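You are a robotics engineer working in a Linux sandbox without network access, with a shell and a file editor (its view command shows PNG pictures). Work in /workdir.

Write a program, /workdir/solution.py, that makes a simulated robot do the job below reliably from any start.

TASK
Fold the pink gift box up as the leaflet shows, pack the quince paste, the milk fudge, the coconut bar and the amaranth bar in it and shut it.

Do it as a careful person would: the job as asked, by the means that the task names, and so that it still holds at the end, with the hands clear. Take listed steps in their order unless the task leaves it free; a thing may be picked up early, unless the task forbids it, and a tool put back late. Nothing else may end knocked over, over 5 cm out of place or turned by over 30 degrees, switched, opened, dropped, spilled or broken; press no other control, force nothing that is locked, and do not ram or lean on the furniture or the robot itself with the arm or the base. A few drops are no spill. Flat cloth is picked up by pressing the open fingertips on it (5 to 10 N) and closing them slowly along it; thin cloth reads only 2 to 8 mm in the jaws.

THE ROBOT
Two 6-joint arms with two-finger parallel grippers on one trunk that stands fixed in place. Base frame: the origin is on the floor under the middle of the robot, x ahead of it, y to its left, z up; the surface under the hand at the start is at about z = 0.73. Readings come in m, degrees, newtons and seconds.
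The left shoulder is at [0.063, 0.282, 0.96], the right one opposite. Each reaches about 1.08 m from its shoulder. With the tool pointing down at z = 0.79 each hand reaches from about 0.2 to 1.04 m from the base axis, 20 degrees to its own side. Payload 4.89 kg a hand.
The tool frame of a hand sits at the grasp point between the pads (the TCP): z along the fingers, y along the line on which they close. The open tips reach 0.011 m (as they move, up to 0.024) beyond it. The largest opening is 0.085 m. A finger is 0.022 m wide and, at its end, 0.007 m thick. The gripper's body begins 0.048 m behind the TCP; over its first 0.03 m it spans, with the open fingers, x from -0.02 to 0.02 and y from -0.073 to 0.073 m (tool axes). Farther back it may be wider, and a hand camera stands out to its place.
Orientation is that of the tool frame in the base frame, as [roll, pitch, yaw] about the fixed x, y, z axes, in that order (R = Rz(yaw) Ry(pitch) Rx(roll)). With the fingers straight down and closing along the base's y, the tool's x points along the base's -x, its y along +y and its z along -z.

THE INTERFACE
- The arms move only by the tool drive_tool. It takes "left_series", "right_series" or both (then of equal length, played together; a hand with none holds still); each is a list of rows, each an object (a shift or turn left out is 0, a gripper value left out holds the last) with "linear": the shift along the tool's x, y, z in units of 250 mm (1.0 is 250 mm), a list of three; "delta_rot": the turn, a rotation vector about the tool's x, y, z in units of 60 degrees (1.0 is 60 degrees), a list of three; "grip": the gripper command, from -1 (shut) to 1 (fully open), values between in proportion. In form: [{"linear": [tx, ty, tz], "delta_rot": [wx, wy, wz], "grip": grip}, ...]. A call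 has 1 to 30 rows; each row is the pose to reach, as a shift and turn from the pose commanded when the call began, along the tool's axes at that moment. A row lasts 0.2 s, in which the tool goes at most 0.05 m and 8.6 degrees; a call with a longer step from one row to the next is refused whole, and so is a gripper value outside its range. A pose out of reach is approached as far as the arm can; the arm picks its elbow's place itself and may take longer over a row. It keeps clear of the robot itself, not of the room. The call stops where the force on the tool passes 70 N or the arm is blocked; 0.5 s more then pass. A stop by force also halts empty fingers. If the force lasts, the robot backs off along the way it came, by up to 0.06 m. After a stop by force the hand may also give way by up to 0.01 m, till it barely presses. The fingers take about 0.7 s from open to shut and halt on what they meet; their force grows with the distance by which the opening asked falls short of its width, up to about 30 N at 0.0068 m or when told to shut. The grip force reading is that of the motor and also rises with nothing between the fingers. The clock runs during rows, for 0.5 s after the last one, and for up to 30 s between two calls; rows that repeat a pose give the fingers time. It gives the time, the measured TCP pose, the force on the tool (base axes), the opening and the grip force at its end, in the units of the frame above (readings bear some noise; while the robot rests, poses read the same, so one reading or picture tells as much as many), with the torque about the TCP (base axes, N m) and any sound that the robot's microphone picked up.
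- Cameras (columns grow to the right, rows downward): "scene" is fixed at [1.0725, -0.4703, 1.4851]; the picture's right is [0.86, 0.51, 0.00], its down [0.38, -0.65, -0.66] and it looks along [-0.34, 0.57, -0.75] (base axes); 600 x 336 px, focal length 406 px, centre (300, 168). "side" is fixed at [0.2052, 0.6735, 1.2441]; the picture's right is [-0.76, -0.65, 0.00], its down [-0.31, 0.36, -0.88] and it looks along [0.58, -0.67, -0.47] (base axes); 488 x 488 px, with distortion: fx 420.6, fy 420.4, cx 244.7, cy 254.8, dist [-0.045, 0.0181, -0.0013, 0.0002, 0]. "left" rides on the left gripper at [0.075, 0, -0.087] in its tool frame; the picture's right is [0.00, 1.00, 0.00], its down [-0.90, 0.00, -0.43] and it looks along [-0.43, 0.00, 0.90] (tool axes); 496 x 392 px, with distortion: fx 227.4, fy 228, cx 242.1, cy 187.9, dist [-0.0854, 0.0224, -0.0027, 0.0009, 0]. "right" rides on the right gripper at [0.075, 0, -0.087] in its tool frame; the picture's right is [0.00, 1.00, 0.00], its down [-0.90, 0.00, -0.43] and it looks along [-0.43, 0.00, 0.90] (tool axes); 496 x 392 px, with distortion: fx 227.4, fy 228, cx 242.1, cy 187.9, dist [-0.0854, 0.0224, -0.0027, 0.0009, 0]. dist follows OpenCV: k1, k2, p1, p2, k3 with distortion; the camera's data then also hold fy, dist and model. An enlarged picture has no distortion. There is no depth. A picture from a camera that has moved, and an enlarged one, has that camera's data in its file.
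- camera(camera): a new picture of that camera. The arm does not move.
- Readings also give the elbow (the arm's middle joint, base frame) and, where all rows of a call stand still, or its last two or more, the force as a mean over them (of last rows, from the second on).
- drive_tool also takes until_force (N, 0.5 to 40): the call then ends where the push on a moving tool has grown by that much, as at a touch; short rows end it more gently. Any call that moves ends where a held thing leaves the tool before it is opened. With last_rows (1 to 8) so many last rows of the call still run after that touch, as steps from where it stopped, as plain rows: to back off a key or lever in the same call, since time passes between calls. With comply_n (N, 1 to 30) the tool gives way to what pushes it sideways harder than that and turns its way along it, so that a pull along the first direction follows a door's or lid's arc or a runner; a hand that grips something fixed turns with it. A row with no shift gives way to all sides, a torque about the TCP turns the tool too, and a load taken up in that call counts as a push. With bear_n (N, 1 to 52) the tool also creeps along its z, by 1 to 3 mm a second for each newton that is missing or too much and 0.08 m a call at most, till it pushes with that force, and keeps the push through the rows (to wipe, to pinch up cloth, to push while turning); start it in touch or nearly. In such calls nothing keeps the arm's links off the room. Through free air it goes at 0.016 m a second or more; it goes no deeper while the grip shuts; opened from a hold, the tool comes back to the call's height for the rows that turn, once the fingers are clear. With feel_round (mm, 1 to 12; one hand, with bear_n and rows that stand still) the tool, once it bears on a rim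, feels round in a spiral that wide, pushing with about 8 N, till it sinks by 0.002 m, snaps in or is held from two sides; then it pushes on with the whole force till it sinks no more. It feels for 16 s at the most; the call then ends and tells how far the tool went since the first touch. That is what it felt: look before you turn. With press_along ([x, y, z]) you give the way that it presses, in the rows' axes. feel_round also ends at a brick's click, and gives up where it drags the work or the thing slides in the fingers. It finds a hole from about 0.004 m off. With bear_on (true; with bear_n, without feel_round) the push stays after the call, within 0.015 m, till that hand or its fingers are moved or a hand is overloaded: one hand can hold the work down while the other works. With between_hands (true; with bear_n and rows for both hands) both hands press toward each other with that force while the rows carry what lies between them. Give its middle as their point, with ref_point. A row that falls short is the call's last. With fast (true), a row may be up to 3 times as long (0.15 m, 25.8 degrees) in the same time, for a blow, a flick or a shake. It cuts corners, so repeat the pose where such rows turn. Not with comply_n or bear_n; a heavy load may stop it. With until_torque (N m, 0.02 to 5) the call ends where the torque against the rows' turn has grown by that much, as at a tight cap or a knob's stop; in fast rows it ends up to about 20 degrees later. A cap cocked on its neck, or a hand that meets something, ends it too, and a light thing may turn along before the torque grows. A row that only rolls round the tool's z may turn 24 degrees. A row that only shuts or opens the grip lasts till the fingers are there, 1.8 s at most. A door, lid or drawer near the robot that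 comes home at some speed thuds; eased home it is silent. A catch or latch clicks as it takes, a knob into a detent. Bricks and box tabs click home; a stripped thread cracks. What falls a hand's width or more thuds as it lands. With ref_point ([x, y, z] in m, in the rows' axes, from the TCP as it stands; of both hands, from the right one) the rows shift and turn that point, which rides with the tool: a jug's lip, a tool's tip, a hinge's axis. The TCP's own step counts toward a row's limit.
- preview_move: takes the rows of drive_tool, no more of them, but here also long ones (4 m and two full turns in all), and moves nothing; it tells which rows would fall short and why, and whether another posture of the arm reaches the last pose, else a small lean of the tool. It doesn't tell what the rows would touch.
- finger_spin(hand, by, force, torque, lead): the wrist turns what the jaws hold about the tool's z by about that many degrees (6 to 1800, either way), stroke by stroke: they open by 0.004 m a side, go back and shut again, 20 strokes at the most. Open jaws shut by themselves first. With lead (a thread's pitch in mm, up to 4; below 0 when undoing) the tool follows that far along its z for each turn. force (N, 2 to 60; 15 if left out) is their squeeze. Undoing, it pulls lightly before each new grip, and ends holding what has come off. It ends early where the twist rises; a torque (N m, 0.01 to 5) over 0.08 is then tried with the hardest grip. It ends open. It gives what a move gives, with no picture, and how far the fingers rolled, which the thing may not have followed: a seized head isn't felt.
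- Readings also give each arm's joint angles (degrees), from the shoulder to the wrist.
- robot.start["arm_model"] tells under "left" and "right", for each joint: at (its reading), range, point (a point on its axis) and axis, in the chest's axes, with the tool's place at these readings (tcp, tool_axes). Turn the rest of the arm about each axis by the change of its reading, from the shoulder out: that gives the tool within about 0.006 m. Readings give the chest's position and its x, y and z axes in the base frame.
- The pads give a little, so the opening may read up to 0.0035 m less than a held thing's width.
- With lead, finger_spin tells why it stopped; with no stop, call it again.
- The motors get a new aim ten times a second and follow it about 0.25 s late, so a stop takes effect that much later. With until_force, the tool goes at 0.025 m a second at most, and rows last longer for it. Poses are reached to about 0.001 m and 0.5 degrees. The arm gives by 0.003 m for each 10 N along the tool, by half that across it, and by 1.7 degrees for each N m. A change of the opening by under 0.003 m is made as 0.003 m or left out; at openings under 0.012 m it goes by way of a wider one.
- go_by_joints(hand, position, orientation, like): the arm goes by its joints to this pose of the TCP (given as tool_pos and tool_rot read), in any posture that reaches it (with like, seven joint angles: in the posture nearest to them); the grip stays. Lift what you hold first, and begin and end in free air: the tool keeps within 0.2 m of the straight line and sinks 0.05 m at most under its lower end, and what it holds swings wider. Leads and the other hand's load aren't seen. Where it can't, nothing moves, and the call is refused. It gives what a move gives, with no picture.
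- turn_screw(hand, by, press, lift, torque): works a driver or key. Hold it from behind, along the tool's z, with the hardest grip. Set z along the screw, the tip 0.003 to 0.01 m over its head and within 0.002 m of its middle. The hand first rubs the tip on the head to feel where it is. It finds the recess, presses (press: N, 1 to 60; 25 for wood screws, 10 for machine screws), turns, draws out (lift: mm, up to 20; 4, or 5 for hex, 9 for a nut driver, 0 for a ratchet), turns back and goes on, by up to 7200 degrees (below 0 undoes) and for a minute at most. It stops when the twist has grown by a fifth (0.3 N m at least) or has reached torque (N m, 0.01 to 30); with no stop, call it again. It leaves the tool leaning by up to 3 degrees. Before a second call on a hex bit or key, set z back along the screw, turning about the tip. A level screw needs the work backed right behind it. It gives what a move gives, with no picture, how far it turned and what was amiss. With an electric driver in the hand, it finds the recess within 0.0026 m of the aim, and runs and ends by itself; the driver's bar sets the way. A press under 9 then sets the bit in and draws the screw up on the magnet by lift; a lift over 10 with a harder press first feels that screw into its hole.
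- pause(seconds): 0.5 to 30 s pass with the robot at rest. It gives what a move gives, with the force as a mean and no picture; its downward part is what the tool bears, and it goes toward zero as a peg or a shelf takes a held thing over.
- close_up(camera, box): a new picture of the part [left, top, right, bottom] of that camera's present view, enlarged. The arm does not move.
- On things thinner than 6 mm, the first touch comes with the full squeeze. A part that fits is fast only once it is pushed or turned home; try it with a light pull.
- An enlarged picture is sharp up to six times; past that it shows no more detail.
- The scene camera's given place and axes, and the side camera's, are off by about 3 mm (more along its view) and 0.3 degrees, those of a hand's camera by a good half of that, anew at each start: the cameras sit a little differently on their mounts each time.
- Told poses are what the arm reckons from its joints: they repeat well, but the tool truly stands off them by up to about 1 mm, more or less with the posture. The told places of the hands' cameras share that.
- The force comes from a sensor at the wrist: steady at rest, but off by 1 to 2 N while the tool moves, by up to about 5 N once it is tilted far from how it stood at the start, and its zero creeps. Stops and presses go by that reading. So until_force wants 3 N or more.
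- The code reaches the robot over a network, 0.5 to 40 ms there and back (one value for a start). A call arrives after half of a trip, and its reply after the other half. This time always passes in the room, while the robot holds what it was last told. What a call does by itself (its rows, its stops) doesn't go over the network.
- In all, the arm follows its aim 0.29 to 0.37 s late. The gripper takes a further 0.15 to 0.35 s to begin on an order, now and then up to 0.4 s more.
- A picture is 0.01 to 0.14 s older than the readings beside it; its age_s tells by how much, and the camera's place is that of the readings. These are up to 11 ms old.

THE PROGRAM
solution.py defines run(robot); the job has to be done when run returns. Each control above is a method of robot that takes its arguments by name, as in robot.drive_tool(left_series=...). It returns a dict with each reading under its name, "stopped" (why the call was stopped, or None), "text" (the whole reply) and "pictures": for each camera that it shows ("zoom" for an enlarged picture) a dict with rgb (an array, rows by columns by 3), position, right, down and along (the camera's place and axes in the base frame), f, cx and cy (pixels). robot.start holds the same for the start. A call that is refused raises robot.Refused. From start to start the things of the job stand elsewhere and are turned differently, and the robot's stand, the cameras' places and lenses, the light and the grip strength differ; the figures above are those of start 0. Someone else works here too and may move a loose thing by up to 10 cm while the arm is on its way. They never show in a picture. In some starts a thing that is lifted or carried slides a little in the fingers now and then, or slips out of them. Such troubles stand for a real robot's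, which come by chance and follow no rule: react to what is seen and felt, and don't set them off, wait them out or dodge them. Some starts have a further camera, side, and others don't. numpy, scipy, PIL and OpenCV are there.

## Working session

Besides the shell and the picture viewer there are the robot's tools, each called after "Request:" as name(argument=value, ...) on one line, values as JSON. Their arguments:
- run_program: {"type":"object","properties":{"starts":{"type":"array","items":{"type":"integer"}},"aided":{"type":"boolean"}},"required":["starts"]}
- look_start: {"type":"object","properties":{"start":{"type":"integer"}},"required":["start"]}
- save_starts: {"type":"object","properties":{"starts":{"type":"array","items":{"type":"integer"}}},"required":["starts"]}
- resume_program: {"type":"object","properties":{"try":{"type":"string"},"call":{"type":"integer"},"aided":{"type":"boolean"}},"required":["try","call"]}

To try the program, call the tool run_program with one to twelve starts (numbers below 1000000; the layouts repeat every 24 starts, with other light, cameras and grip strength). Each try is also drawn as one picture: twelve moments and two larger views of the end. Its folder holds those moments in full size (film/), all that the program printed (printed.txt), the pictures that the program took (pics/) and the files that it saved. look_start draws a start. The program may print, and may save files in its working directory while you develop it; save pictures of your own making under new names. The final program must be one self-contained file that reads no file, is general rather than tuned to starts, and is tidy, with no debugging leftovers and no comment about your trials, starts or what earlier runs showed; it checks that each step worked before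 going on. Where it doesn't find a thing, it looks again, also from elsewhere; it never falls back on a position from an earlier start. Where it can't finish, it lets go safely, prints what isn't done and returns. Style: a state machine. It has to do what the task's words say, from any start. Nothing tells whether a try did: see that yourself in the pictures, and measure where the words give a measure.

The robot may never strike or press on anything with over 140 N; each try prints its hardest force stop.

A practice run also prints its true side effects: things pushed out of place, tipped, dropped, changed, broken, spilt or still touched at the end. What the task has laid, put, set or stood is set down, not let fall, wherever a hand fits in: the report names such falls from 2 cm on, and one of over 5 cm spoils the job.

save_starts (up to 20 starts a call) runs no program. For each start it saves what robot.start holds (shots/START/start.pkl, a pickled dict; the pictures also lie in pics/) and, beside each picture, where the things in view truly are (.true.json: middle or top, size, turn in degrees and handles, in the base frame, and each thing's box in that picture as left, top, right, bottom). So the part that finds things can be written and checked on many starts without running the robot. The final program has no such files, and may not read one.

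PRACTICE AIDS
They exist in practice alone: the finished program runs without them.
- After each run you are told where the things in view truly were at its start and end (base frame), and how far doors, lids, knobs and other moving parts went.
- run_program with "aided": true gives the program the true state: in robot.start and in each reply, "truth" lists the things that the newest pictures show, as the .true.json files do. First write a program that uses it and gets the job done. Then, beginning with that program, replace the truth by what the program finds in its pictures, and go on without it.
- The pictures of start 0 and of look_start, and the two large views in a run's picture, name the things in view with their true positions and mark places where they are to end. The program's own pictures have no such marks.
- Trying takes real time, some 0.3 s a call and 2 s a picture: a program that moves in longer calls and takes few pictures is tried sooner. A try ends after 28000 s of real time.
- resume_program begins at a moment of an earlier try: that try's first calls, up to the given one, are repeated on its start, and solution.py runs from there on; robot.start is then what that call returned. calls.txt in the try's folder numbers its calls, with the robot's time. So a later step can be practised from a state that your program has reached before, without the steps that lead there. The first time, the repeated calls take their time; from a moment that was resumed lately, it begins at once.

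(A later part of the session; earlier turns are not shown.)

```bash
cd /workdir && cat src/g_job.py
```

```text
class State(Enum):
    SURVEY = auto()
    PARK = auto()
    DRAG = auto()
    BACK_WALL = auto()
    FRONT_WALL = auto()
    EARS = auto()
    SIDE_WALLS = auto()
    SLIDE = auto()
    PACK = auto()
    WINGS = auto()
    FLAP = auto()
    LID = auto()
    RECOVER = auto()
    GIVE_UP = auto()
    END = auto()


# How often a state may be entered: 4 times, unless it is listed here.
MOST_VISITS = {State.SURVEY: 45, State.PARK: 14, State.DRAG: 16, State.EARS: 6, State.SIDE_WALLS: 6, State.PACK: 12,
               State.WINGS: 6, State.RECOVER: 14}
# The leaflet's steps in their order, each with the least angles of the hinges that show it done.
STEPS = {State.BACK_WALL: {"back wall": 70},
         State.FRONT_WALL: {"front wall": 75},
         State.EARS: {f"{hand} {end} ear": 78 for hand in HANDS for end in ("front", "back")},
         State.SIDE_WALLS: {f"{hand} inner wall": 90 for hand in HANDS},
         State.PACK: {},
         State.WINGS: {f"{hand} wing": 70 for hand in HANDS},
         State.FLAP: {"flap": 40},
         State.LID: {"lid": 85}}
# The ways a side wall may stand (outer wall, top, inner wall): flat, sprung back, wrapped loosely, locked.
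WALL_SHAPES = FLAT, _, _, LOOSE, LOCKED = (0, 0, 0), (30, 50, 0), (52, 50, 55), (89, 88, 89), (90, 90, 90)
VANTAGES = ((0.68, 0.2, 1.2), (0.62, 0.32, 1.17), (0.74, 0.16, 1.14))
LOOK_FROM = ((190, 10, 180), (33, 0, -90))
STAND_BY = ((290, 0, 170), UPRIGHT, OPENING)


class Job:
    """One method for each state: it does its step, measures the result and names the next state."""

    def __init__(self, robot):
        self.arms = Arms(robot)
        self.eyes = Eyes(self.arms)
        self.grid = Grid(*AREA, 0.002)
        self.box = BoxFrame((0.75, 0, TABLE_HEIGHT), 0)
        self.table = self.site = None
        self.angles = {}
        self.sweets, self.packed = {}, {}
        self.holds = {}
        self.load = None
        self.visits = Counter()
        self.misses = 0

    def work(self, state=State.SURVEY):
        while state is not State.END:
            self.visits[state] += 1
            if self.visits[state] > MOST_VISITS.get(state, 4):
                state = State.GIVE_UP
            try:
                state = getattr(self, state.name.lower())()
            except (Setback, self.arms.robot.Refused) as setback:
                print(f"{state.name}: {setback}")
                state = State.END if state is State.GIVE_UP else State.RECOVER

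    # What is done, and what comes next

    def undone(self, step, hand=""):
        if step is State.PACK:
            return [name for name in TINTS if name not in self.packed]
        return [hinge for hinge, least in STEPS[step].items() if hinge.startswith(hand) and self.angles.get(hinge, 0) < least]

    def side_to_do(self, step, first):
        return next(box for box in (self.frame(first), self.frame(-first)) if self.undone(step, box.worker))

    def next_step(self):
        if not self.holds and self.misplaced():
            return State.PARK
        if self.off_site() > 1:
            return State.SLIDE if not self.undone(State.FRONT_WALL) else State.DRAG
        return next((step for step in STEPS if self.undone(step)), State.END)

    def packing_pose(self):
        return BoxFrame(self.site.to_base((0, INLAND_Y - OVERHANG_Y, 0)), self.site.yaw)

    def goal(self):
        """Where the box belongs: over the table's edge until its walls are up, then wholly on the table."""
        return self.site.facing(1) if self.undone(State.SIDE_WALLS) else self.packing_pose()

    def off_site(self):
        """How far the box is from there, in units of what is tolerable."""
        x, y, _ = self.goal().from_base(self.box.origin)
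        slack = 1 if not self.angles else 2 if self.undone(State.SIDE_WALLS) else 5
        return max(abs(x) / 8, abs(y) / 3, abs(wrapped(self.box.yaw - self.site.yaw)) / 1.2) / slack

    def frame(self, way=1):
        return self.box.facing(way * self.site.side)

    # Looking

    def views_from_above(self):
        x, y, z = VANTAGES[self.misses % len(VANTAGES)]
        self.arms.fly({hand: [(np.array([x, way * y, z]), attitude(0, 0, 180), OPENING)] for hand, way in zip(HANDS, (1, -1))})
        views = []
        for hand, way in zip(HANDS, (1, -1)):
            corners = [(x, way * side, TABLE_HEIGHT) for x, side in ((0.47, 0.55), (0.47, -0.1), (1.12, 0.6), (1.12, -0.1))]
            views += self.eyes.look(np.array(corners), hand)
        return views

    def find_box(self, views):
        yaws = self.site.yaw + np.arange(-60, 61, 4) if self.angles else range(-180, 180, 4)
        box = search_box(views, self.box, self.angles, yaws)
        if self.angles:
            box = search_box(views, box, self.angles, box.yaw + np.arange(-20, 21, 4))
        box, _, agreement = fit_box(views, box, self.angles)
        if agreement > 0.3:
            self.box = box
        return agreement > 0.3

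    def inspect_blank(self, views):
        """Looks at the blank closely from two sides with each hand, which also shows how the cameras sit."""
        x, y, _ = self.box.to_base(BLANK_MIDDLE)
        for ahead, camera in ((0.03, 180), (0.0, 90)):
            self.arms.fly({hand: [(np.array([min(x + ahead, 0.76), y + way * 0.12, TABLE_HEIGHT + 0.19]),
                                   attitude(0, 0, way * camera), OPENING)] for hand, way in zip(HANDS, (1, -1))})
            views = views + self.eyes.look(box_points(self.box, {}), *HANDS)
        self.box = fit_box(views, self.box, {}, mounts=self.eyes.mounts)[0]

    def inspect_box(self):
        """Measures the pose of the standing box from both sides."""
        self.arms.fly({box.worker: [box.tips(*LOOK_FROM)] for box in (self.frame(), self.frame(-1))})
        views = self.eyes.look(box_points(self.box, self.angles), *HANDS)
        box, _, agreement = fit_box(views, self.box, self.angles)
        if agreement < 0.35:
            raise Setback("the box is not where it was")
        self.box = box

    def verify(self, views):
        if not in_place(views, self.box, self.angles):
            raise Setback("the box has been moved")

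    def examine(self, box, settings):
        """The working hand looks at the box and notes which of these settings its hinges have."""
        self.arms.fly({box.worker: [box.tips(*LOOK_FROM)]})
        views = self.eyes.look(box_points(self.box, *({**self.angles, **setting} for setting in settings)), box.worker)
        self.angles.update(likeliest(views, self.box, self.angles, settings))
        self.verify(views)
        return views[0]

    def find_sweets(self, views):
        names = self.undone(State.PACK)
        allowed = self.table.open_ground()
        if self.angles:
            allowed &= ~grown(self.grid.paint([footprint(self.box, -86, 86, -54, 54)]), 6)
        self.sweets = named(search_sweets(views, self.grid, range(0, 180, 15), len(names), allowed), names)
        missing = [name for name in names if name not in self.sweets]
        if missing and not self.undone(State.SIDE_WALLS):
            self.find_in_box(missing[0])
        return len(self.sweets) + len(self.packed) == len(TINTS)

    def find_in_box(self, name):
        """Looks into the box for a sweet besides those that are known to be there."""
        box = self.frame()
        self.stand_by()
        grid = Grid(box.origin - 0.12, box.origin + 0.12, 0.0015)
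        free = grid.paint([footprint(box, -64, 64, -37, 37)]) & ~grid.paint(sweet.outline() for sweet in self.packed.values())
        self.arms.fly({box.worker: [box.tips(point, (0, 0, -90), OPENING) for point in ((120, -20, 170), (0, 15, 240))]})
        views = self.eyes.look(footprint(box, -90, 90, -60, 60), box.worker)
        for sweet in search_sweets(views, grid, range(0, 180, 6), 1, free, box.origin):
            self.packed[name] = sweet

    # Holding the box

    def hold(self, box, take, release):
        """This frame's holding hand takes the box over from its working hand."""
        if box.holder not in self.holds:
            self.holds[box.holder] = release, box
            take(self.arms, box)
        self.let_go(box.worker)

    def let_go(self, hand):
        if hand in self.holds:
            release, box = self.holds.pop(hand)
            release(self.arms, box)

    def stand_by(self, *hands):
        self.arms.fly({box.worker: [box.tips(*STAND_BY)] for box in (self.site, self.site.mirror()) if box.worker in (hands or HANDS)})

    def free_hands(self):
        if self.load:
            put_back(self.arms, *self.load)
        self.load = None
        for hand in sorted(HANDS, key=lambda hand: hand in self.holds):
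            self.arms.settle(hand)
            self.let_go(hand)
            self.arms.withdraw(hand)

    # Making room for the work

    def box_side(self, thing):
        """1 for a thing to the right of the box's site, -1 for one to its left."""
        return 1 if self.site.facing(1).from_base(thing.origin)[0] > 0 else -1

    def nearest_hand(self, sweet):
        return self.site.facing(self.box_side(sweet)).worker

    def busy_ground(self):
        outlines = [footprint(self.site, *zone) for zone in HAND_ZONES]
        if not self.angles:
            outlines += swept_outlines(drag_plan(self.box, self.site))
        return self.grid.gauge(self.grid.paint(outlines))

    def neighbours(self, name):
        return self.grid.gauge(self.grid.paint(sweet.outline() for other, sweet in self.sweets.items() if other != name))

    def other_things(self):
        return self.grid.gauge(self.table.behind_edge & ~self.table.bare)

    def box_ground(self, box):
        """The ground under the standing box and its spread wings."""
        return self.grid.gauge(self.grid.paint([footprint(box, -90, 90, -56, 56), footprint(box, -122, 122, 48, 60)]))

    def standing_ground(self):
        return self.box_ground(self.box) if self.angles else self.grid.gauge(self.grid.paint([]))

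    def reaches(self, grip):
        return self.arms.stretch(grip.hand, grip.at(100)) < ARM_REACH

    def packing_grip(self, name, tilt):
        """The best grip by a sweet's ends that leads on to the box; None if it cannot be taken so where it lies."""
        sweet, neighbours, things = self.sweets[name], self.neighbours(name), self.other_things()
        box = self.box_ground(self.packing_pose() if self.undone(State.SIDE_WALLS) else self.box)
        grips = [grip for grip in grips_on(sweet, [self.nearest_hand(sweet)], [tilt], [SWEET_LENGTH])
                 if self.reaches(grip) and neighbours(grip.fingers()) > 3 and box(grip.sweep()) > 8
                 and abs(self.site.from_base(sweet.origin)[0]) > 160]
        return max(grips, key=lambda grip: min(things(grip.sweep()), 15) - abs(grip.yaw + 90) / 20, default=None)

    def misplaced(self):
        """The sweets that lie in the work's way or cannot be taken well."""
        busy, folding = self.busy_ground(), self.undone(State.SIDE_WALLS)
        return [name for name, sweet in self.sweets.items()
                if folding and busy(sweet.outline()) < 8 or not all(self.packing_grip(name, tilt) for tilt in PACKING_TILTS)]

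    def parking_grip(self, name):
        sweet, neighbours, box, things = self.sweets[name], self.neighbours(name), self.standing_ground(), self.other_things()
        grips = list(filter(self.reaches, grips_on(sweet, HANDS, (6, 18, 30))))
        if not grips:
            raise Setback(f"the {name} is out of reach")
        return max(grips, key=lambda grip: 4 * min(neighbours(grip.fingers()), 8) + 8 * min(box(grip.body()), 6)
                   + min(things(grip.body()), 10) / 2 - grip.tilt / 6 + 20 * (grip.hand == self.nearest_hand(sweet)))

    def parking_place(self, name, grip):
        """The grip's pose at the roomiest place that is out of the work's way and easy to reach."""
        busy, neighbours, box, things = self.busy_ground(), self.neighbours(name), self.standing_ground(), self.other_things()
        brink, side = self.grid.gauge(~self.table.bare), self.box_side(grip)
        spots = np.dstack([self.grid.x, self.grid.y, np.full_like(self.grid.x, TABLE_HEIGHT)])[::3, ::3][self.table.bare[::3, ::3]]
        spots = spots[self.site.facing(side).from_base(spots)[:, 0] > 0]
        choices = []
        for yaw in (yaw for yaw in (-175, -90, -5) if abs(yaw - grip.yaw) < 135):
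            goal = grip.moved((0, 0, 0), yaw)
            sweet = Sweet((0, 0, 0), yaw + 90 * (grip.span < SWEET_LENGTH))
            again = max(grips_on(sweet, [grip.hand], [6], [SWEET_LENGTH]), key=lambda again: side * again.yaw)
            outline, fingers, body = (spots[:, None] + points[::2] for points in (
                sweet.outline(), np.vstack([goal.fingers(), again.fingers()]), np.vstack([goal.body(), again.body()])))
            poses = [goal.at(100)] + [again.leaning(tilt).at(100) for tilt in PACKING_TILTS]
            stretch = np.max([self.arms.stretch(grip.hand, (spots + position, axes)) for position, axes, _ in poses], 0)
            room = np.min([busy(outline) - 14, brink(outline) - 6, neighbours(fingers) - 8, neighbours(outline) - 26,
                           (ARM_REACH - 0.015 - stretch) * 1000], 0)
            passage = np.min([box((spots - grip.origin)[:, None] * share
                                  + grip.moved(grip.origin, grip.yaw + (yaw - grip.yaw) * share).body()[::2])
                              for share in np.linspace(0.125, 1, 8)], 0)
            score = (np.minimum(room, 12) * 4 + np.minimum(passage, 6) * 6 + np.minimum(things(body), 20) / 2
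                     - np.linalg.norm(spots - grip.origin, axis=1) * 40 - abs(again.yaw + 90) / 30)
            choices.append((score.max(), room[score.argmax()], yaw, tuple(spots[score.argmax()])))
        _, room, yaw, spot = max(choices)
        if room < 0:
            raise Setback(f"there is no room to set the {name} aside")
        return grip.moved(spot, yaw)

    def sight_sweet(self, name, grip, heights):
        """Looks at a sweet from one height after another, as glare may hide it, and aims the grip anew."""
        sweet = self.sweets[name]
        for height in heights:
            self.arms.fly({grip.hand: [grip.open_at(height)]})
            found = confirm_sweet(*self.eyes.look(footprint(sweet, -55, 55, -45, 45), grip.hand), sweet)
            if found:
                self.sweets[name] = found
                return grip.moved(found.origin, grip.yaw + found.yaw - sweet.yaw)
        raise Setback(f"the {name} is not where it was")

    def pick_up(self, name, grip):
        """Closes in on a sweet, looking on the way, and takes it. Returns the grip as made."""
        self.arms.fly({grip.hand: [grip.open_at(130)]})
        for heights in ((100, 140), (40, 70, 100)):
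            grip = self.sight_sweet(name, grip, heights)
        self.arms.fly({grip.hand: [grip.open_at(30)]})
        if not close_on_sweet(self.arms, grip, name):
            self.arms.move({grip.hand: [grip.open_at(0)] * 2})
            raise Setback(f"the fingers missed the {name}")
        return grip

    def free_slot(self, hand):
        """The side and row for the next sweet, and the height of what it will lie on."""
        own = 1 if hand == "right" else -1
        packed = self.grid.gauge(self.grid.paint(sweet.outline() for sweet in self.packed.values()))
        for side, row in ((own, BACK_ROW), (own, FRONT_ROW), (-own, BACK_ROW), (-own, FRONT_ROW)):
            if packed(footprint(self.box.facing(side), SLOT_X - 33, SLOT_X + 33, row - 14, row + 14)) > 0:
                return side, row, CARD
        return own, BACK_ROW, CARD + SWEET_HEIGHT

    # The states

    def survey(self):
        """Finds the box and the sweets from above."""
        views = self.views_from_above()
        found = self.find_box(views)
        if found:
            if not self.angles and (self.site is None or self.off_site() < 2):
                self.inspect_blank(views)
            if self.site is None:
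                self.table = Table(views, self.grid, self.box)
            found = self.find_sweets(views)
        if not found:
            self.misses += 1
            return State.SURVEY if self.misses < 9 else State.GIVE_UP
        self.table.bare |= grown(self.grid.paint(sweet.outline() for sweet in self.sweets.values()), 9) & self.table.behind_edge
        self.site = self.site or choose_site(self.table)
        if self.angles:
            self.stand_by()
            self.inspect_box()
        return self.next_step()

    def park(self):
        """Sets aside a sweet that lies in the way."""
        name = max(self.misplaced(), key=lambda name: min(self.neighbours(name)(self.parking_grip(name).fingers()), 8))
        grip = self.parking_grip(name)
        goal = self.parking_place(name, grip)
        self.stand_by()
        grip = self.pick_up(name, grip)
        way = [grip.at(28), goal.at(28)]
        self.load = grip, way
        carry(self.arms, grip.hand, way[:1])
        carry(self.arms, grip.hand, way[1:])
        set_down(self.arms, goal)
        self.load = None
        return State.SURVEY

    def drag(self):
        """Drags the blank to the table's edge."""
        first, last = drag_plan(self.box, self.site)[:2]
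        holds = drag_holds(self.arms, self.table, first, last, flat=not self.angles)
        hover(self.arms, holds, 70)
        hover(self.arms, holds, 25)
        self.verify(self.eyes.look(box_points(self.box, self.angles), *HANDS))
        drag_blank(self.arms, holds, first, last)
        return State.SURVEY

    def back_wall(self):
        box = self.frame()
        if self.angles.get("back wall", 0) < 30:
            self.let_go(box.holder)
            self.stand_by()
            approach_blank(self.arms, box)
            self.verify(self.eyes.look(box_points(self.box, self.angles), *HANDS))
            self.holds[box.holder] = release_base, box
            lift_lid(self.arms, box)
        else:
            self.hold(box, press_base, release_base)
            go_behind_lid(self.arms, box, self.angles["back wall"], self.angles["lid"], -8)
        set_back_wall(self.arms, box)
        self.examine(box, [{"back wall": wall, "lid": lid} for wall in range(0, 96, 4) for lid in (0, -16)])
        if self.angles["back wall"] < 30:
            self.angles.clear()
            raise Setback("the finger missed the lid")
        self.arms.lift_off(box.holder)
        del self.holds[box.holder]
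        return self.next_step()

    def front_wall(self):
        box = self.frame()
        self.hold(box, press_base, release_base)
        set_front_wall(self.arms, box)
        self.examine(box, [{"front wall": angle} for angle in range(90, -1, -5)])
        return self.next_step()

    def ears(self):
        box = self.side_to_do(State.EARS, -1)
        self.hold(box, pinch_front_wall, release_front_wall)
        self.arms.fly({box.worker: [box.tips(*LOOK_FROM)]})
        ears = self.undone(State.EARS, box.worker)
        for ear in ears:
            (set_front_ear if "front" in ear else set_back_ear)(self.arms, box)
        view = self.examine(box, [{"back wall": wall} for wall in range(72, 93, 4)])
        self.angles.update({ear: edge_angle(view, self.box, self.angles, ear) for ear in ears})
        return self.next_step()

    def side_walls(self):
        box = self.side_to_do(State.SIDE_WALLS, 1)
        hinges = [f"{box.worker} {part}" for part in ("outer wall", "wall top", "inner wall")]
        self.hold(box, pinch_front_wall, release_front_wall)
        if (self.angles["lid"] < -8 or self.angles["back wall"] < 82) and self.visits[State.SIDE_WALLS] <= 2:
            nudge_upright(self.arms, box, 18)
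            self.examine(box, [{"back wall": wall, "lid": lid} for wall in range(72, 93, 3) for lid in (-16, -8, 0)])
            return State.SIDE_WALLS
        self.arms.fly({box.worker: [box.tips(*LOOK_FROM)]})
        clicks = self.arms.clicks
        (wrap_side_wall if self.angles.get(hinges[0], 0) < 45 else straddle_side_wall)(self.arms, box)
        if squeeze_side_wall(self.arms, box) < 9:
            for y in (WALL_Y, 22, -28):
                if self.arms.clicks < clicks + 2:
                    press_side_wall(self.arms, box, y)
        shapes = [shape for shape in WALL_SHAPES if shape != (LOOSE if self.arms.clicks > clicks else LOCKED)]
        self.examine(box, [dict(zip(hinges, shape)) for shape in shapes])
        return self.next_step()

    def slide(self):
        """Brings the standing box to where it belongs."""
        box = self.frame(-1 if self.site.worker in self.holds else 1)
        self.hold(box, pinch_front_wall, release_front_wall)
        self.box = self.goal()
        box = self.box.facing(box.side)
        self.holds[box.holder] = release_front_wall, box
        slide_box(self.arms, box)
        self.let_go(box.holder)
        self.inspect_box()
        return self.next_step()

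    def pack(self):
        name = self.undone(State.PACK)[0]
        hand = self.nearest_hand(self.sweets[name])
        side, row, floor = self.free_slot(hand)
        box, own = self.box.facing(side), self.box.facing(1 if hand == "right" else -1)
        self.arms.fly({hand: [own.tips(*STAND_BY)], own.holder: [own.mirror().tips(*LOOK_FROM)]})
        grip = self.pick_up(name, self.packing_grip(name, PACKING_TILTS[row < 0]))
        over, down = way_to_box(grip, box, row), way_into_box(grip, box, row, floor)
        self.load = grip, over + down
        carry(self.arms, hand, over[:3])
        self.verify(self.eyes.glance(box_points(self.box, self.angles), own.holder))
        carry(self.arms, hand, over[3:])
        self.verify(self.eyes.glance(box_points(self.box, self.angles), own.holder))
        carry(self.arms, hand, down, stride=17)
        self.load = None
        release_in_box(self.arms, grip, box, row)
        slot = Sweet(box.to_base((SLOT_X, row, 0)), box.yaw)
        found = confirm_sweet(*self.eyes.look(footprint(box, -85, 85, -55, 55), hand), slot)
        self.stand_by(hand)
        if not found:
            return State.SURVEY
        self.packed[name] = Sweet(found.origin, found.yaw)
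        del self.sweets[name]
        if not self.sweets:
            self.inspect_box()
        return self.next_step()

    def wings(self):
        box = self.side_to_do(State.WINGS, -1)
        wing = f"{box.worker} wing"
        self.let_go(box.worker)
        self.hold(box, pinch_flap, release_flap)
        set_wing(self.arms, box)
        self.angles[wing] = edge_angle(self.examine(box, [{wing: 0}, {wing: 84}]), self.box, self.angles, wing)
        return self.next_step()

    def flap(self):
        box = self.frame()
        self.let_go(box.worker)
        self.hold(box, pinch_flap, release_flap)
        self.holds[box.worker] = leave_back, box.mirror()
        back_box(self.arms, box.mirror())
        set_flap(self.arms, box)
        del self.holds[box.holder]
        self.examine(box.mirror(), [{"flap": flap, "lid": lid} for flap in range(0, 81, 4) for lid in (0, 6)])
        return self.next_step()

    def lid(self):
        box = self.frame(-1)
        self.hold(box, back_box, leave_back)
        tuck_flap(self.arms, box, self.angles["lid"], self.angles["flap"])
        self.let_go(box.holder)
        press_lid(self.arms, box)
        self.examine(box, [{"lid": 90, "flap": 90}] + [{"lid": lid, "flap": 52} for lid in range(0, 75, 4)]
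                     + [{"lid": lid, "flap": 96} for lid in range(70, 85, 4)])
        return self.next_step()

    def recover(self):
        self.free_hands()
        return State.SURVEY

    def give_up(self):
        print("Not done:", ", ".join(part for step in STEPS for part in self.undone(step)))
        self.free_hands()
        return State.END


def run(robot):
    Job(robot).work()
```

```bash
cd /workdir && cat dev/x69.py dev/x69a.py dev/an2.py
```

```text
def experiment(job,spy):
    a=job.arms; job.survey(); job.stand_by(); rng=np.random.default_rng(int(abs(a.reading['left_ft_force'][0]*1000+job.box.origin[0]*1e6))); DATA=[]
    def rows(h,steps,**k):
        r=spy.r.drive_tool(**{h+'_series':a._rows(h,steps)},**k); a.reading=r
        if r['stopped']: a.settle(h)
        else: a.aim[h]=steps[-1][:2]
        return '*'+re.search(r'row (\d+)',r['text'])[1] if r['stopped'] else ''
    a.move({h:[(*a.aim[h],0)]*8 for h in HANDS}); S={h:a.squeeze(h) for h in HANDS}; print('strength',S)
    for name,span,N in PLAN:
        for attempt in range(2):
            if name not in job.sweets: break
            s=job.sweets[name]; nb=job.neighbours(name)
            G=[g for g in grips_on(s,HANDS,(6,20),[span]) if job.reaches(g) and nb(g.fingers())>2]
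            if not G: break
            g=max(G,key=lambda g:20*(g.hand==job.nearest_hand(s))-g.tilt/6); h=g.hand
            a.fly({h:[g.open_at(130)]})
            try:
                for heights in ((100,140),(40,70,100)): g=job.sight_sweet(name,g,heights)
            except Setback: print(name,'moved'); job.survey(); job.stand_by(); continue
            a.fly({h:[g.open_at(30)]}); a.fly({h:[g.open_at(0)]},stride=16)
            k={'q':0.47,'m':2.0,'a':2.5}[name[0]]*58/span; size=span
            def probe(size):
                for n in range(14):
                    w=size+0.3-0.7/k*(n+1) if name[0]=='q' else size+0.3-0.45*(n+1); rows(h,[g.at(0,w+3.5)]*2); rows(h,[(*a.aim[h],w)]*3); F=[a.squeeze(h)]
                    if F[0]<0.15: continue
                    for _ in range(3): rows(h,[(*a.aim[h],None)]); F.append(a.squeeze(h))
                    if np.mean(F)>0.55: break
                return w+np.mean(F)/k
            zero=span-probe(span)
            for n in range(N):
                P=draw(rng,name,span)
                if not job.reaches(g.leaning(P['tilt'])): P['tilt']=g.tilt
                P['x'],P['y'],P['yaw']=rng.uniform(-1.5,1.5),rng.uniform(-3,3),rng.uniform(-2.5,2.5)
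                gj=g.moved(g.to_base((P['x'],P['y'],0)),g.yaw+P['yaw']).leaning(P['tilt'])
                rows(h,[(*a.aim[h],size+14)]*2); a.move({h:[gj.at(P['z']+2,size+14)]}); e=close(a,h,gj,size,rows,P); w,f=a.width(h),a.squeeze(h); a.wait(0.5); w2,f2=a.width(h),a.squeeze(h); dent=None
                if e or abs(f2-f)>1.5 or w2+f2/k<size-0.9 or n%12==11: rows(h,[(*a.aim[h],size+10)]*2); a.move({h:[g.at(1,size+10)]}); new=min(size,probe(size)+zero); dent=size-new
                DATA.append(dict(name=name[:3],span=span,e=e,w=w,f=f,w2=w2,f2=f2,size=size,dent=dent,S=S[h],n=n,**P)); json.dump(DATA,open('data.json','w'),default=float)
                if dent and dent>0.35: size=new
                if size<span-12: break
                if n%12==11 or (dent or 0)>1:
                    rows(h,[(*a.aim[h],span+20)]*2); g=job.sight_sweet(name,g,(40,70,100)); a.fly({h:[g.open_at(30)]}); a.fly({h:[g.open_at(0)]},stride=16)
            rows(h,[(*a.aim[h],span+20)]); a.move({h:[g.open_at(0)]*2}); a.fly({h:[g.open_at(130)]}); job.stand_by()
            break
PLAN=[('milk fudge',58.,72)]
def draw(rng,name,span): return dict(depth=float(rng.choice([4.5,5.5,6.5,7.5])),tilt=int(rng.choice([6,20])),pre=float(rng.choice([1.5,5,14])),z=float(rng.choice([-1.5,2])))
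def close(a,h,g,size,rows,P):
    p=g.at(P['z'],size+5)[:2]
    rows(h,[(*p,size+P['pre'])]*3); return rows(h,[(*p,size-P['depth'])]*12)
import json,glob,sys,numpy as np,collections
D=[]
for run in sys.argv[1].split(','):
  for f in sorted(glob.glob(f'runs/{run}_start*/data.json')):
    E=json.load(open(f))
    for d in E: d['ev']=bool(d['e']) or (d['dent'] or 0)>1.0; d['start']=f.split('/')[1][9:]; d['dented']=d['size']<d['span']-1.5; d['ax']=abs(d['x'])>.75; d['ayaw']=abs(d['yaw'])>1.25; d['yy']=round(d['y']/3)
    D+=E; print(E[0]['start'],f"S{E[0]['S']} n={len(E)}",' '.join(f"{d['name'][0]}#{d['n']}:{d['depth']}/d{d['dent'] or 0:.1f}{d['e']}" for d in E if d['ev']))
for name in sorted({(d['name'],d['span']) for d in D}):
  E=[d for d in D if (d['name'],d['span'])==name]
  for key in sys.argv[2:]:
    print(name,key,' | '.join(f"{v}: {sum(d['ev'] for d in E if d[key]==v)}({sum((d['dent'] or 0)>2.5 for d in E if d[key]==v)})/{sum(d[key]==v for d in E)} F{np.median([d['f2'] for d in E if d[key]==v]):.1f}" for v in sorted({d[key] for d in E})))
```

```bash
cd /workdir && cat src/b_card.py src/c_vision.py
```

```text
# The blank, in the box's frame. Each panel: the panel it hangs on, a point of its hinge, the way it
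# points from there when flat, and its outline. All hinges read 0 degrees when flat and 90 when shut.
CARD = 1.6
HALF_WIDTH, HALF_DEPTH, WALL, LID, FLAP = 83.4, 53.4, 52.4, 104.5, 46.4
RIM = CARD / 2 + WALL


def rectangle(x0, x1, y0, y1):
    return [(x0, y0), (x1, y0), (x1, y1), (x0, y1)]


def arc(x, y, radius, first, last):
    return [(x + radius * cos(angle), y + radius * sin(angle)) for angle in np.linspace(first, last, 7)]


def mirrored(outline, x=1, y=1):
    return [(x * point[0], y * point[1]) for point in outline]


def blank_panels():
    panels = {
        "base": (None, (0, 0), (0, 1), rectangle(-85.85, 85.85, -53.4, 53.4)),
        "front wall": ("base", (0, -53.4), (0, -1),
                       [(-83.4, -53.4), (-83.4, -105.7), *arc(0, -105.7, 11, 180, 0), (83.4, -105.7), (83.4, -53.4)]),
        "back wall": ("base", (0, 53.4), (0, 1), rectangle(-83.4, 83.4, 53.4, 105.8)),
        "lid": ("back wall", (0, 105.8), (0, 1), rectangle(-77.8, 77.8, 105.8, 210.3)),
        "flap": ("lid", (0, 210.3), (0, 1),
                 [(73.6, 210.3), *arc(49.6, 232.7, 24, 0, 90), *arc(-49.6, 232.7, 24, 90, 180), (-73.6, 210.3)])}
    ear = [(83.4, 55.5), (129, 56), (132.7, 59.7), (132.7, 88), (108, 102), (83.4, 104)]
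    inner = [(142.65, 51.3), (192.8, 48.2), (192.8, 37.5), (194.6, 37.5), (194.6, 18.5), (192.8, 18.5)]
    wing = [(77.8, 107.8), (85, 108.8), (92, 112.7), (99.5, 119), (107, 128.5), (114, 140), (121.5, 152),
            (121.5, 189.5), (77.8, 205.5)]
    for side, hand in ((-1, "left"), (1, "right")):
        for name, parent, hinge, outline in (
                ("front ear", "front wall", 83.4, mirrored(ear, y=-1)), ("back ear", "back wall", 83.4, ear),
                ("outer wall", "base", 85.85, rectangle(85.85, 137.8, -54.3, 54.3)),
                ("wall top", hand + " outer wall", 137.8, rectangle(137.8, 142.65, -51.5, 51.5)),
                ("inner wall", hand + " wall top", 142.65, inner + mirrored(inner[::-1], y=-1)),
                ("wing", "lid", 77.8, wing)):
            panels[f"{hand} {name}"] = (parent, (side * hinge, 0), (side, 0), mirrored(outline, x=side))
    return panels


def edge_points(outline, spacing=5.0):
    """Points along an outline, and the way out of it at each."""
    corners = np.array([(x, y, 0.0) for x, y in outline])
    following = np.roll(corners, -1, 0)
    sense = np.sign(np.cross(corners, following)[:, 2].sum())
    points, outward = [], []
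    for first, last in zip(corners, following):
        count = round(np.linalg.norm(last - first) / spacing)
        points += [first + (last - first) * (step + 0.5) / count for step in range(count)]
        outward += [sense * unit(np.cross(last - first, UP))] * count
    return np.array(points), np.array(outward)


PANELS = blank_panels()
OUTLINES = {name: np.array([(x, y, 0.0) for x, y in panel[3]]) for name, panel in PANELS.items()}
EDGES = {name: edge_points(panel[3]) for name, panel in PANELS.items()}


def folded(box, angles, parts):
    """Where points given on the flat panels are in the base frame, with the hinges at these angles."""
    places = {None: (np.eye(3), UP * CARD / 2)}
    for name, (parent, hinge, outward, _) in PANELS.items():
        rotation, shift = places[parent]
        fold, pivot = turn((outward[1], -outward[0], 0), angles.get(name, 0.0)), np.array([*hinge, 0.0])
        places[name] = rotation @ fold, shift + rotation @ (pivot - fold @ pivot)
    return {name: box.facing(1).to_base(points @ places[name][0].T + places[name][1]) for name, points in parts.items()}


DARK = 3.5
AREA = ((0.44, -0.6), (1.12, 0.6))


class View:
    """An enlarged picture from a hand's camera. Its channels: redness, yellowness and brightness, all logarithmic."""

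    def __init__(self, hand, picture, mount=np.zeros(6)):
        self.hand, self.mount = hand, mount
        self.position = np.array(picture["position"], float)
        self.axes = np.column_stack([picture["right"], picture["down"], picture["along"]]).astype(float)
        self.focal, self.centre = picture["f"], np.array([picture["cx"], picture["cy"]]) - 0.5
        red, green, blue = cv2.split(np.log(cv2.GaussianBlur(np.float32(picture["rgb"]), (0, 0), 0.7) + 10))
        self.colour = cv2.merge([red - green, (red + green) / 2 - blue, (red + green + blue) / 3])

    def project(self, points, mount=None):
        """Pixels of base-frame points. `mount` corrects the camera's place (mm) and aim (degrees)."""
        mount = self.mount if mount is None else mount
        seen = (points - self.position) @ self.axes - mount[:3] / 1000
        seen = seen + np.cross(seen, np.radians(mount[3:]))
        return self.centre + self.focal * seen[..., :2] / np.maximum(seen[..., 2:], 1e-3)

    def read(self, pixels):
        """The colours at an array (rows, columns, 2) of pixels; NaN outside the picture."""
        return cv2.remap(self.colour, np.float32(np.clip(pixels, -9, 9999)), None, cv2.INTER_LINEAR,
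                         borderValue=(math.nan,) * 3)


class Eyes:
    """Takes pictures with the hands' cameras, enlarged round what matters."""

    def __init__(self, arms):
        self.arms = arms
        self.mounts = {hand: np.zeros(6) for hand in HANDS}
        self.whole = {hand: (View(hand, arms.robot.camera(camera=hand)["pictures"][hand]), *arms.pose(hand)) for hand in HANDS}

    def look(self, points, *hands):
        """Views from hands that have only just stopped."""
        self.arms.wait(0.5)
        return self.glance(points, *hands)

    def glance(self, points, *hands):
        views = []
        for hand in hands:
            whole, first, first_axes = self.whole[hand]
            position, axes = self.arms.pose(hand)
            pixels = whole.project(first + (points - position) @ axes @ first_axes.T)
            frame = np.clip([pixels.min(0) - 12, pixels.max(0) + 12], 0, whole.colour.shape[1::-1])
            if np.any(frame[1] - frame[0] < 24):
                raise Setback(f"the {hand} camera does not show what it should")
            reply = self.arms.robot.close_up(camera=hand, box=np.int32(frame).ravel().tolist())
            views.append(View(hand, reply["pictures"]["zoom"], self.mounts[hand]))
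        return views


class Grid:
    """A level raster in the base frame: rows along x, columns along y."""

    def __init__(self, low, high, step):
        self.low, self.step = np.array(low[:2], float), step
        self.x, self.y = np.meshgrid(np.arange(low[0], high[0], step), np.arange(low[1], high[1], step), indexing="ij")

    def photo(self, view, height):
        return view.read(view.project(np.dstack([self.x, self.y, np.full_like(self.x, height)])))

    def place(self, cell):
        return self.low + np.asarray(cell) * self.step

    def paint(self, outlines):
        """The cells inside any of these base-frame polygons."""
        mask = np.zeros(self.x.shape, np.uint8)
        for outline in outlines:
            cells = (np.asarray(outline)[:, :2] - self.low) / self.step
            cv2.fillPoly(mask, [np.int32(np.round(cells[:, ::-1] * 16))], 1, shift=4)
        return mask > 0

    def gauge(self, mask):
        """A function that tells how near (mm) a set of base-frame points comes to these cells."""
        distance = np.minimum(cv2.distanceTransform(np.uint8(~mask), cv2.DIST_L2, 5), 999) * self.step * 1000

        def nearest(points):
            cells = np.clip(np.int32(np.round((points[..., :2] - self.low) / self.step)), 0, np.array(mask.shape) - 1)
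            return distance[cells[..., 0], cells[..., 1]].min(-1)

        return nearest


def blend(photos):
    """The mean of the photos that show each cell; NaN where none does."""
    photos = np.array(photos)
    count = np.isfinite(photos).sum(0)
    return np.where(count > 0, np.nansum(photos, 0) / np.maximum(count, 1), np.nan).astype(np.float32)


def grown(mask, cells):
    return cv2.distanceTransform(np.uint8(~mask), cv2.DIST_L2, 5) <= cells


def filtered(image, kernel):
    """The mean of an image over a mask centred on each cell."""
    return cv2.filter2D(image, -1, np.float32(kernel / kernel.sum()))


def silhouette(view, box, angles):
    """The panels' outlines as the camera sees them against the table."""
    return [view.position + (outline - view.position) * ((view.position[2] - box.origin[2])
                                                         / np.maximum(view.position[2] - outline[:, 2:], 0.02))
            for outline in folded(box, angles, OUTLINES).values()]


def search_box(views, guess, angles, yaws):
    """The box's rough pose: where its shape is redder than its surroundings by most."""
    grid = Grid(*AREA, 0.004)
    photos = np.array([grid.photo(view, TABLE_HEIGHT) for view in views])
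    redness = np.clip(photos[..., 0] - np.maximum(photos[..., 1] - 0.3, 0), -0.1, 0.25)
    redness = np.float32(np.nan_to_num(redness) / np.maximum(np.isfinite(redness).sum(0), 1))
    stamp = Grid(guess.origin - 70 * grid.step, guess.origin + 70.5 * grid.step, grid.step)
    best = (-math.inf, None)
    for yaw in yaws:
        shapes = [stamp.paint(silhouette(view, BoxFrame(guess.origin, yaw), angles)) for view in views]
        contrast = sum(filtered(red, shape) - filtered(red, grown(shape, 6) & ~shape) for red, shape in zip(redness, shapes))
        cell = np.unravel_index(contrast.argmax(), contrast.shape)
        if contrast[cell] > best[0]:
            best = contrast[cell], BoxFrame((*grid.place(cell), TABLE_HEIGHT), yaw)
    return best[1]


def coverage(view, box, angles):
    """The pixels in which the camera would see card."""
    covered = np.zeros(view.colour.shape[:2], np.uint8)
    for outline in folded(box, angles, OUTLINES).values():
        cv2.fillPoly(covered, [np.int32(np.clip(view.project(outline), -4000, 4000) * 16)], 1, shift=4)
    return covered


def card_votes(view, box, angles):
    """For each pixel: 1 if it has the card's tint, -1 if it has another, 0 if it is too dark to tell."""
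    redness, yellowness, brightness = cv2.split(view.colour)
    sample = (coverage(view, box, angles) > 0) & (brightness > DARK) & (redness > 0.1)
    pink = np.median(view.colour[sample], 0) if sample.any() else (1.0, 0.0)
    return np.where((redness > 0.6 * pink[0]) & (yellowness < pink[1] + 0.17), 1, -1) * (brightness > DARK)


def likeliest(views, box, angles, settings):
    """The setting of some hinges under which the box's shape covers the pink in the views best."""
    votes = [card_votes(view, box, angles) for view in views]
    return max(settings, key=lambda setting: sum(np.sum(vote * coverage(view, box, {**angles, **setting}))
                                                 for view, vote in zip(views, votes)))


def in_place(views, box, angles):
    """Whether the box's shape covers the pink better where the box is thought to be than a little beside that."""
    votes = [card_votes(view, box, angles) for view in views]
    margins = []
    for shift in ((16, 0, 0), (-16, 0, 0), (0, 16, 0), (0, -16, 0)):
        beside = BoxFrame(box.to_base(shift), box.yaw)
        changes = [np.int8(coverage(view, box, angles)) - np.int8(coverage(view, beside, angles)) for view in views]
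        margins.append(sum(np.sum(vote * change) for vote, change in zip(votes, changes))
                       / max(1, sum(map(np.count_nonzero, changes))))
    return np.mean(margins) > 0.25 and min(margins) > -0.25


def edge_angle(view, box, angles, name):
    """A turned ear or wing stands against other card, so its angle is found from the contrast across its upper edge.

    Where no such edge stands out, it has not been turned."""
    points, outward = EDGES[name]
    upper = points[(outward[:, 1] * np.sign(points[:, 1]) > 0.6) & (abs(points[:, 0] - PANELS[name][1][0]) > 8)]

    def contrast(angle):
        pixels = view.project(folded(box, {**angles, name: angle}, {name: upper})[name])
        normal = unit(pixels[-1] - pixels[0])[::-1] * (1, -1)
        profile = view.read(pixels[:, None] + np.arange(-4, 5)[:, None] * normal)[..., 2]
        return np.median(np.nan_to_num(np.ptp(profile, axis=1)))

    contrasts = {angle: contrast(angle) for angle in range(30, 125, 3)}
    best = max(contrasts, key=contrasts.get)
    return best if contrasts[best] > 0.11 + 2 * np.median(list(contrasts.values())) else 0


def outline_marks(view, box, angles, reach):
    """Looks up to `reach` mm across the model's silhouette for the step from pink card to something else.

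    Returns which edge points are on the silhouette, which of them were found, their pixels and normals."""
    points, beside = (np.vstack(list(folded(box, angles, {name: edge[0] + out * edge[1] for name, edge in EDGES.items()})
                                     .values())) for out in (0, 1))
    along = np.vstack(list(folded(box, angles, {name: edge[0] + np.cross(edge[1], UP) for name, edge in EDGES.items()})
                           .values()))
    pixels = view.project(points)
    tangents = view.project(along) - pixels
    tangents /= np.linalg.norm(tangents, axis=1, keepdims=True) + 1e-9
    normals = tangents[:, ::-1] * (1, -1)
    normals *= np.sign(np.sum(normals * (view.project(beside) - pixels), 1, keepdims=True))
    scale = view.focal / np.linalg.norm(points - view.position, axis=1)[:, None, None] / 1000

    def across(offsets, shift=0.0):
        return np.float32(pixels[:, None] + scale * (offsets[:, None] * normals[:, None] + shift * tangents[:, None]))

    cover = cv2.remap(coverage(view, box, angles), across(np.array([-4.0, 2.5, 5.0])), None, cv2.INTER_NEAREST, borderValue=2)
    on_outline = (cover == (1, 0, 0)).all(1)
    offsets = np.arange(-reach - 3, reach + 3.1, 0.5)
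    profile = np.mean([view.read(across(offsets, shift)) for shift in (-1.5, 0, 1.5)], 0)
    smooth = cv2.blur(profile, (5, 1))
    drop = np.nan_to_num(smooth[:, :-6, 0] - smooth[:, 6:, 0])
    drop[~(smooth[:, 6:, 2] > DARK) | ~(smooth[:, :-6, 0] > 0.1) | ~(smooth[:, :-6, 1] < 0.45)] = 0
    peak = drop.argmax(1)
    weights = np.maximum(drop - drop.max(1, keepdims=True) * 0.6, 0) * (abs(np.arange(drop.shape[1]) - peak[:, None]) < 7)
    found = on_outline & (drop.max(1) > 0.1)
    distance = weights @ offsets[3:-3] / (weights.sum(1) + 1e-9)
    return on_outline, found, pixels + scale[:, 0] * distance[:, None] * normals, normals / scale[:, 0]


def fit_box(views, box, angles, hinges=(), mounts=None, reaches=(14, 7, 4, 3)):
    """Fits the box's pose, the hinges named and, if given, the cameras' mounts to the silhouette in the views.

    Returns the pose, all angles and the share of the silhouette that agrees with them."""
    parts = {name: edge[0] for name, edge in EDGES.items()}
    hands = list(mounts or ())
    start = np.r_[0, 0, 0, [angles[name] for name in hinges], np.zeros(6 * len(hands))]
    spread = np.r_[30, 30, 10, [10] * len(hinges), [1.5, 1.5, 2, 0.2, 0.2, 0.2] * len(hands)]

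    def model(values):
        pose = BoxFrame(box.origin + (values[0] / 1000, values[1] / 1000, 0), box.yaw + values[2])
        return pose, {**angles, **dict(zip(hinges, values[3:]))}, dict(zip(hands, values[3 + len(hinges):].reshape(-1, 6)))

    def misses(values, marks):
        pose, bent, moved = model(values)
        points = np.vstack(list(folded(pose, bent, parts).values()))
        return np.concatenate([np.sum((view.project(points[found], moved.get(view.hand)) - pixels[found]) * normals[found], 1)
                               for view, (_, found, pixels, normals) in zip(views, marks)])

    values = start.copy()
    for reach in reaches:
        marks = [outline_marks(view, *model(values)[:2], reach) for view in views]
        for _ in range(4):
            miss = misses(values, marks)
            slopes = np.array([misses(values + step, marks) - miss for step in np.eye(len(values)) * 0.01]) * 100
            weighted = slopes * 0.3 / (1 + (miss * 4 / reach) ** 2)
            values -= np.linalg.solve(weighted @ slopes.T + np.diag(spread ** -2.0),
                                      weighted @ miss + (values - start) / spread ** 2)
    pose, bent, moved = model(values)
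    for hand in hands:
        mounts[hand][:] = moved[hand]
    return pose, bent, np.sum(abs(misses(values, marks)) < 1.8) / max(40, sum(mark[0].sum() for mark in marks))


def box_points(box, *settings):
    """The corners of all panels under each of these settings of the hinges."""
    return np.vstack([outline for angles in settings for outline in folded(box, angles, OUTLINES).values()])
```

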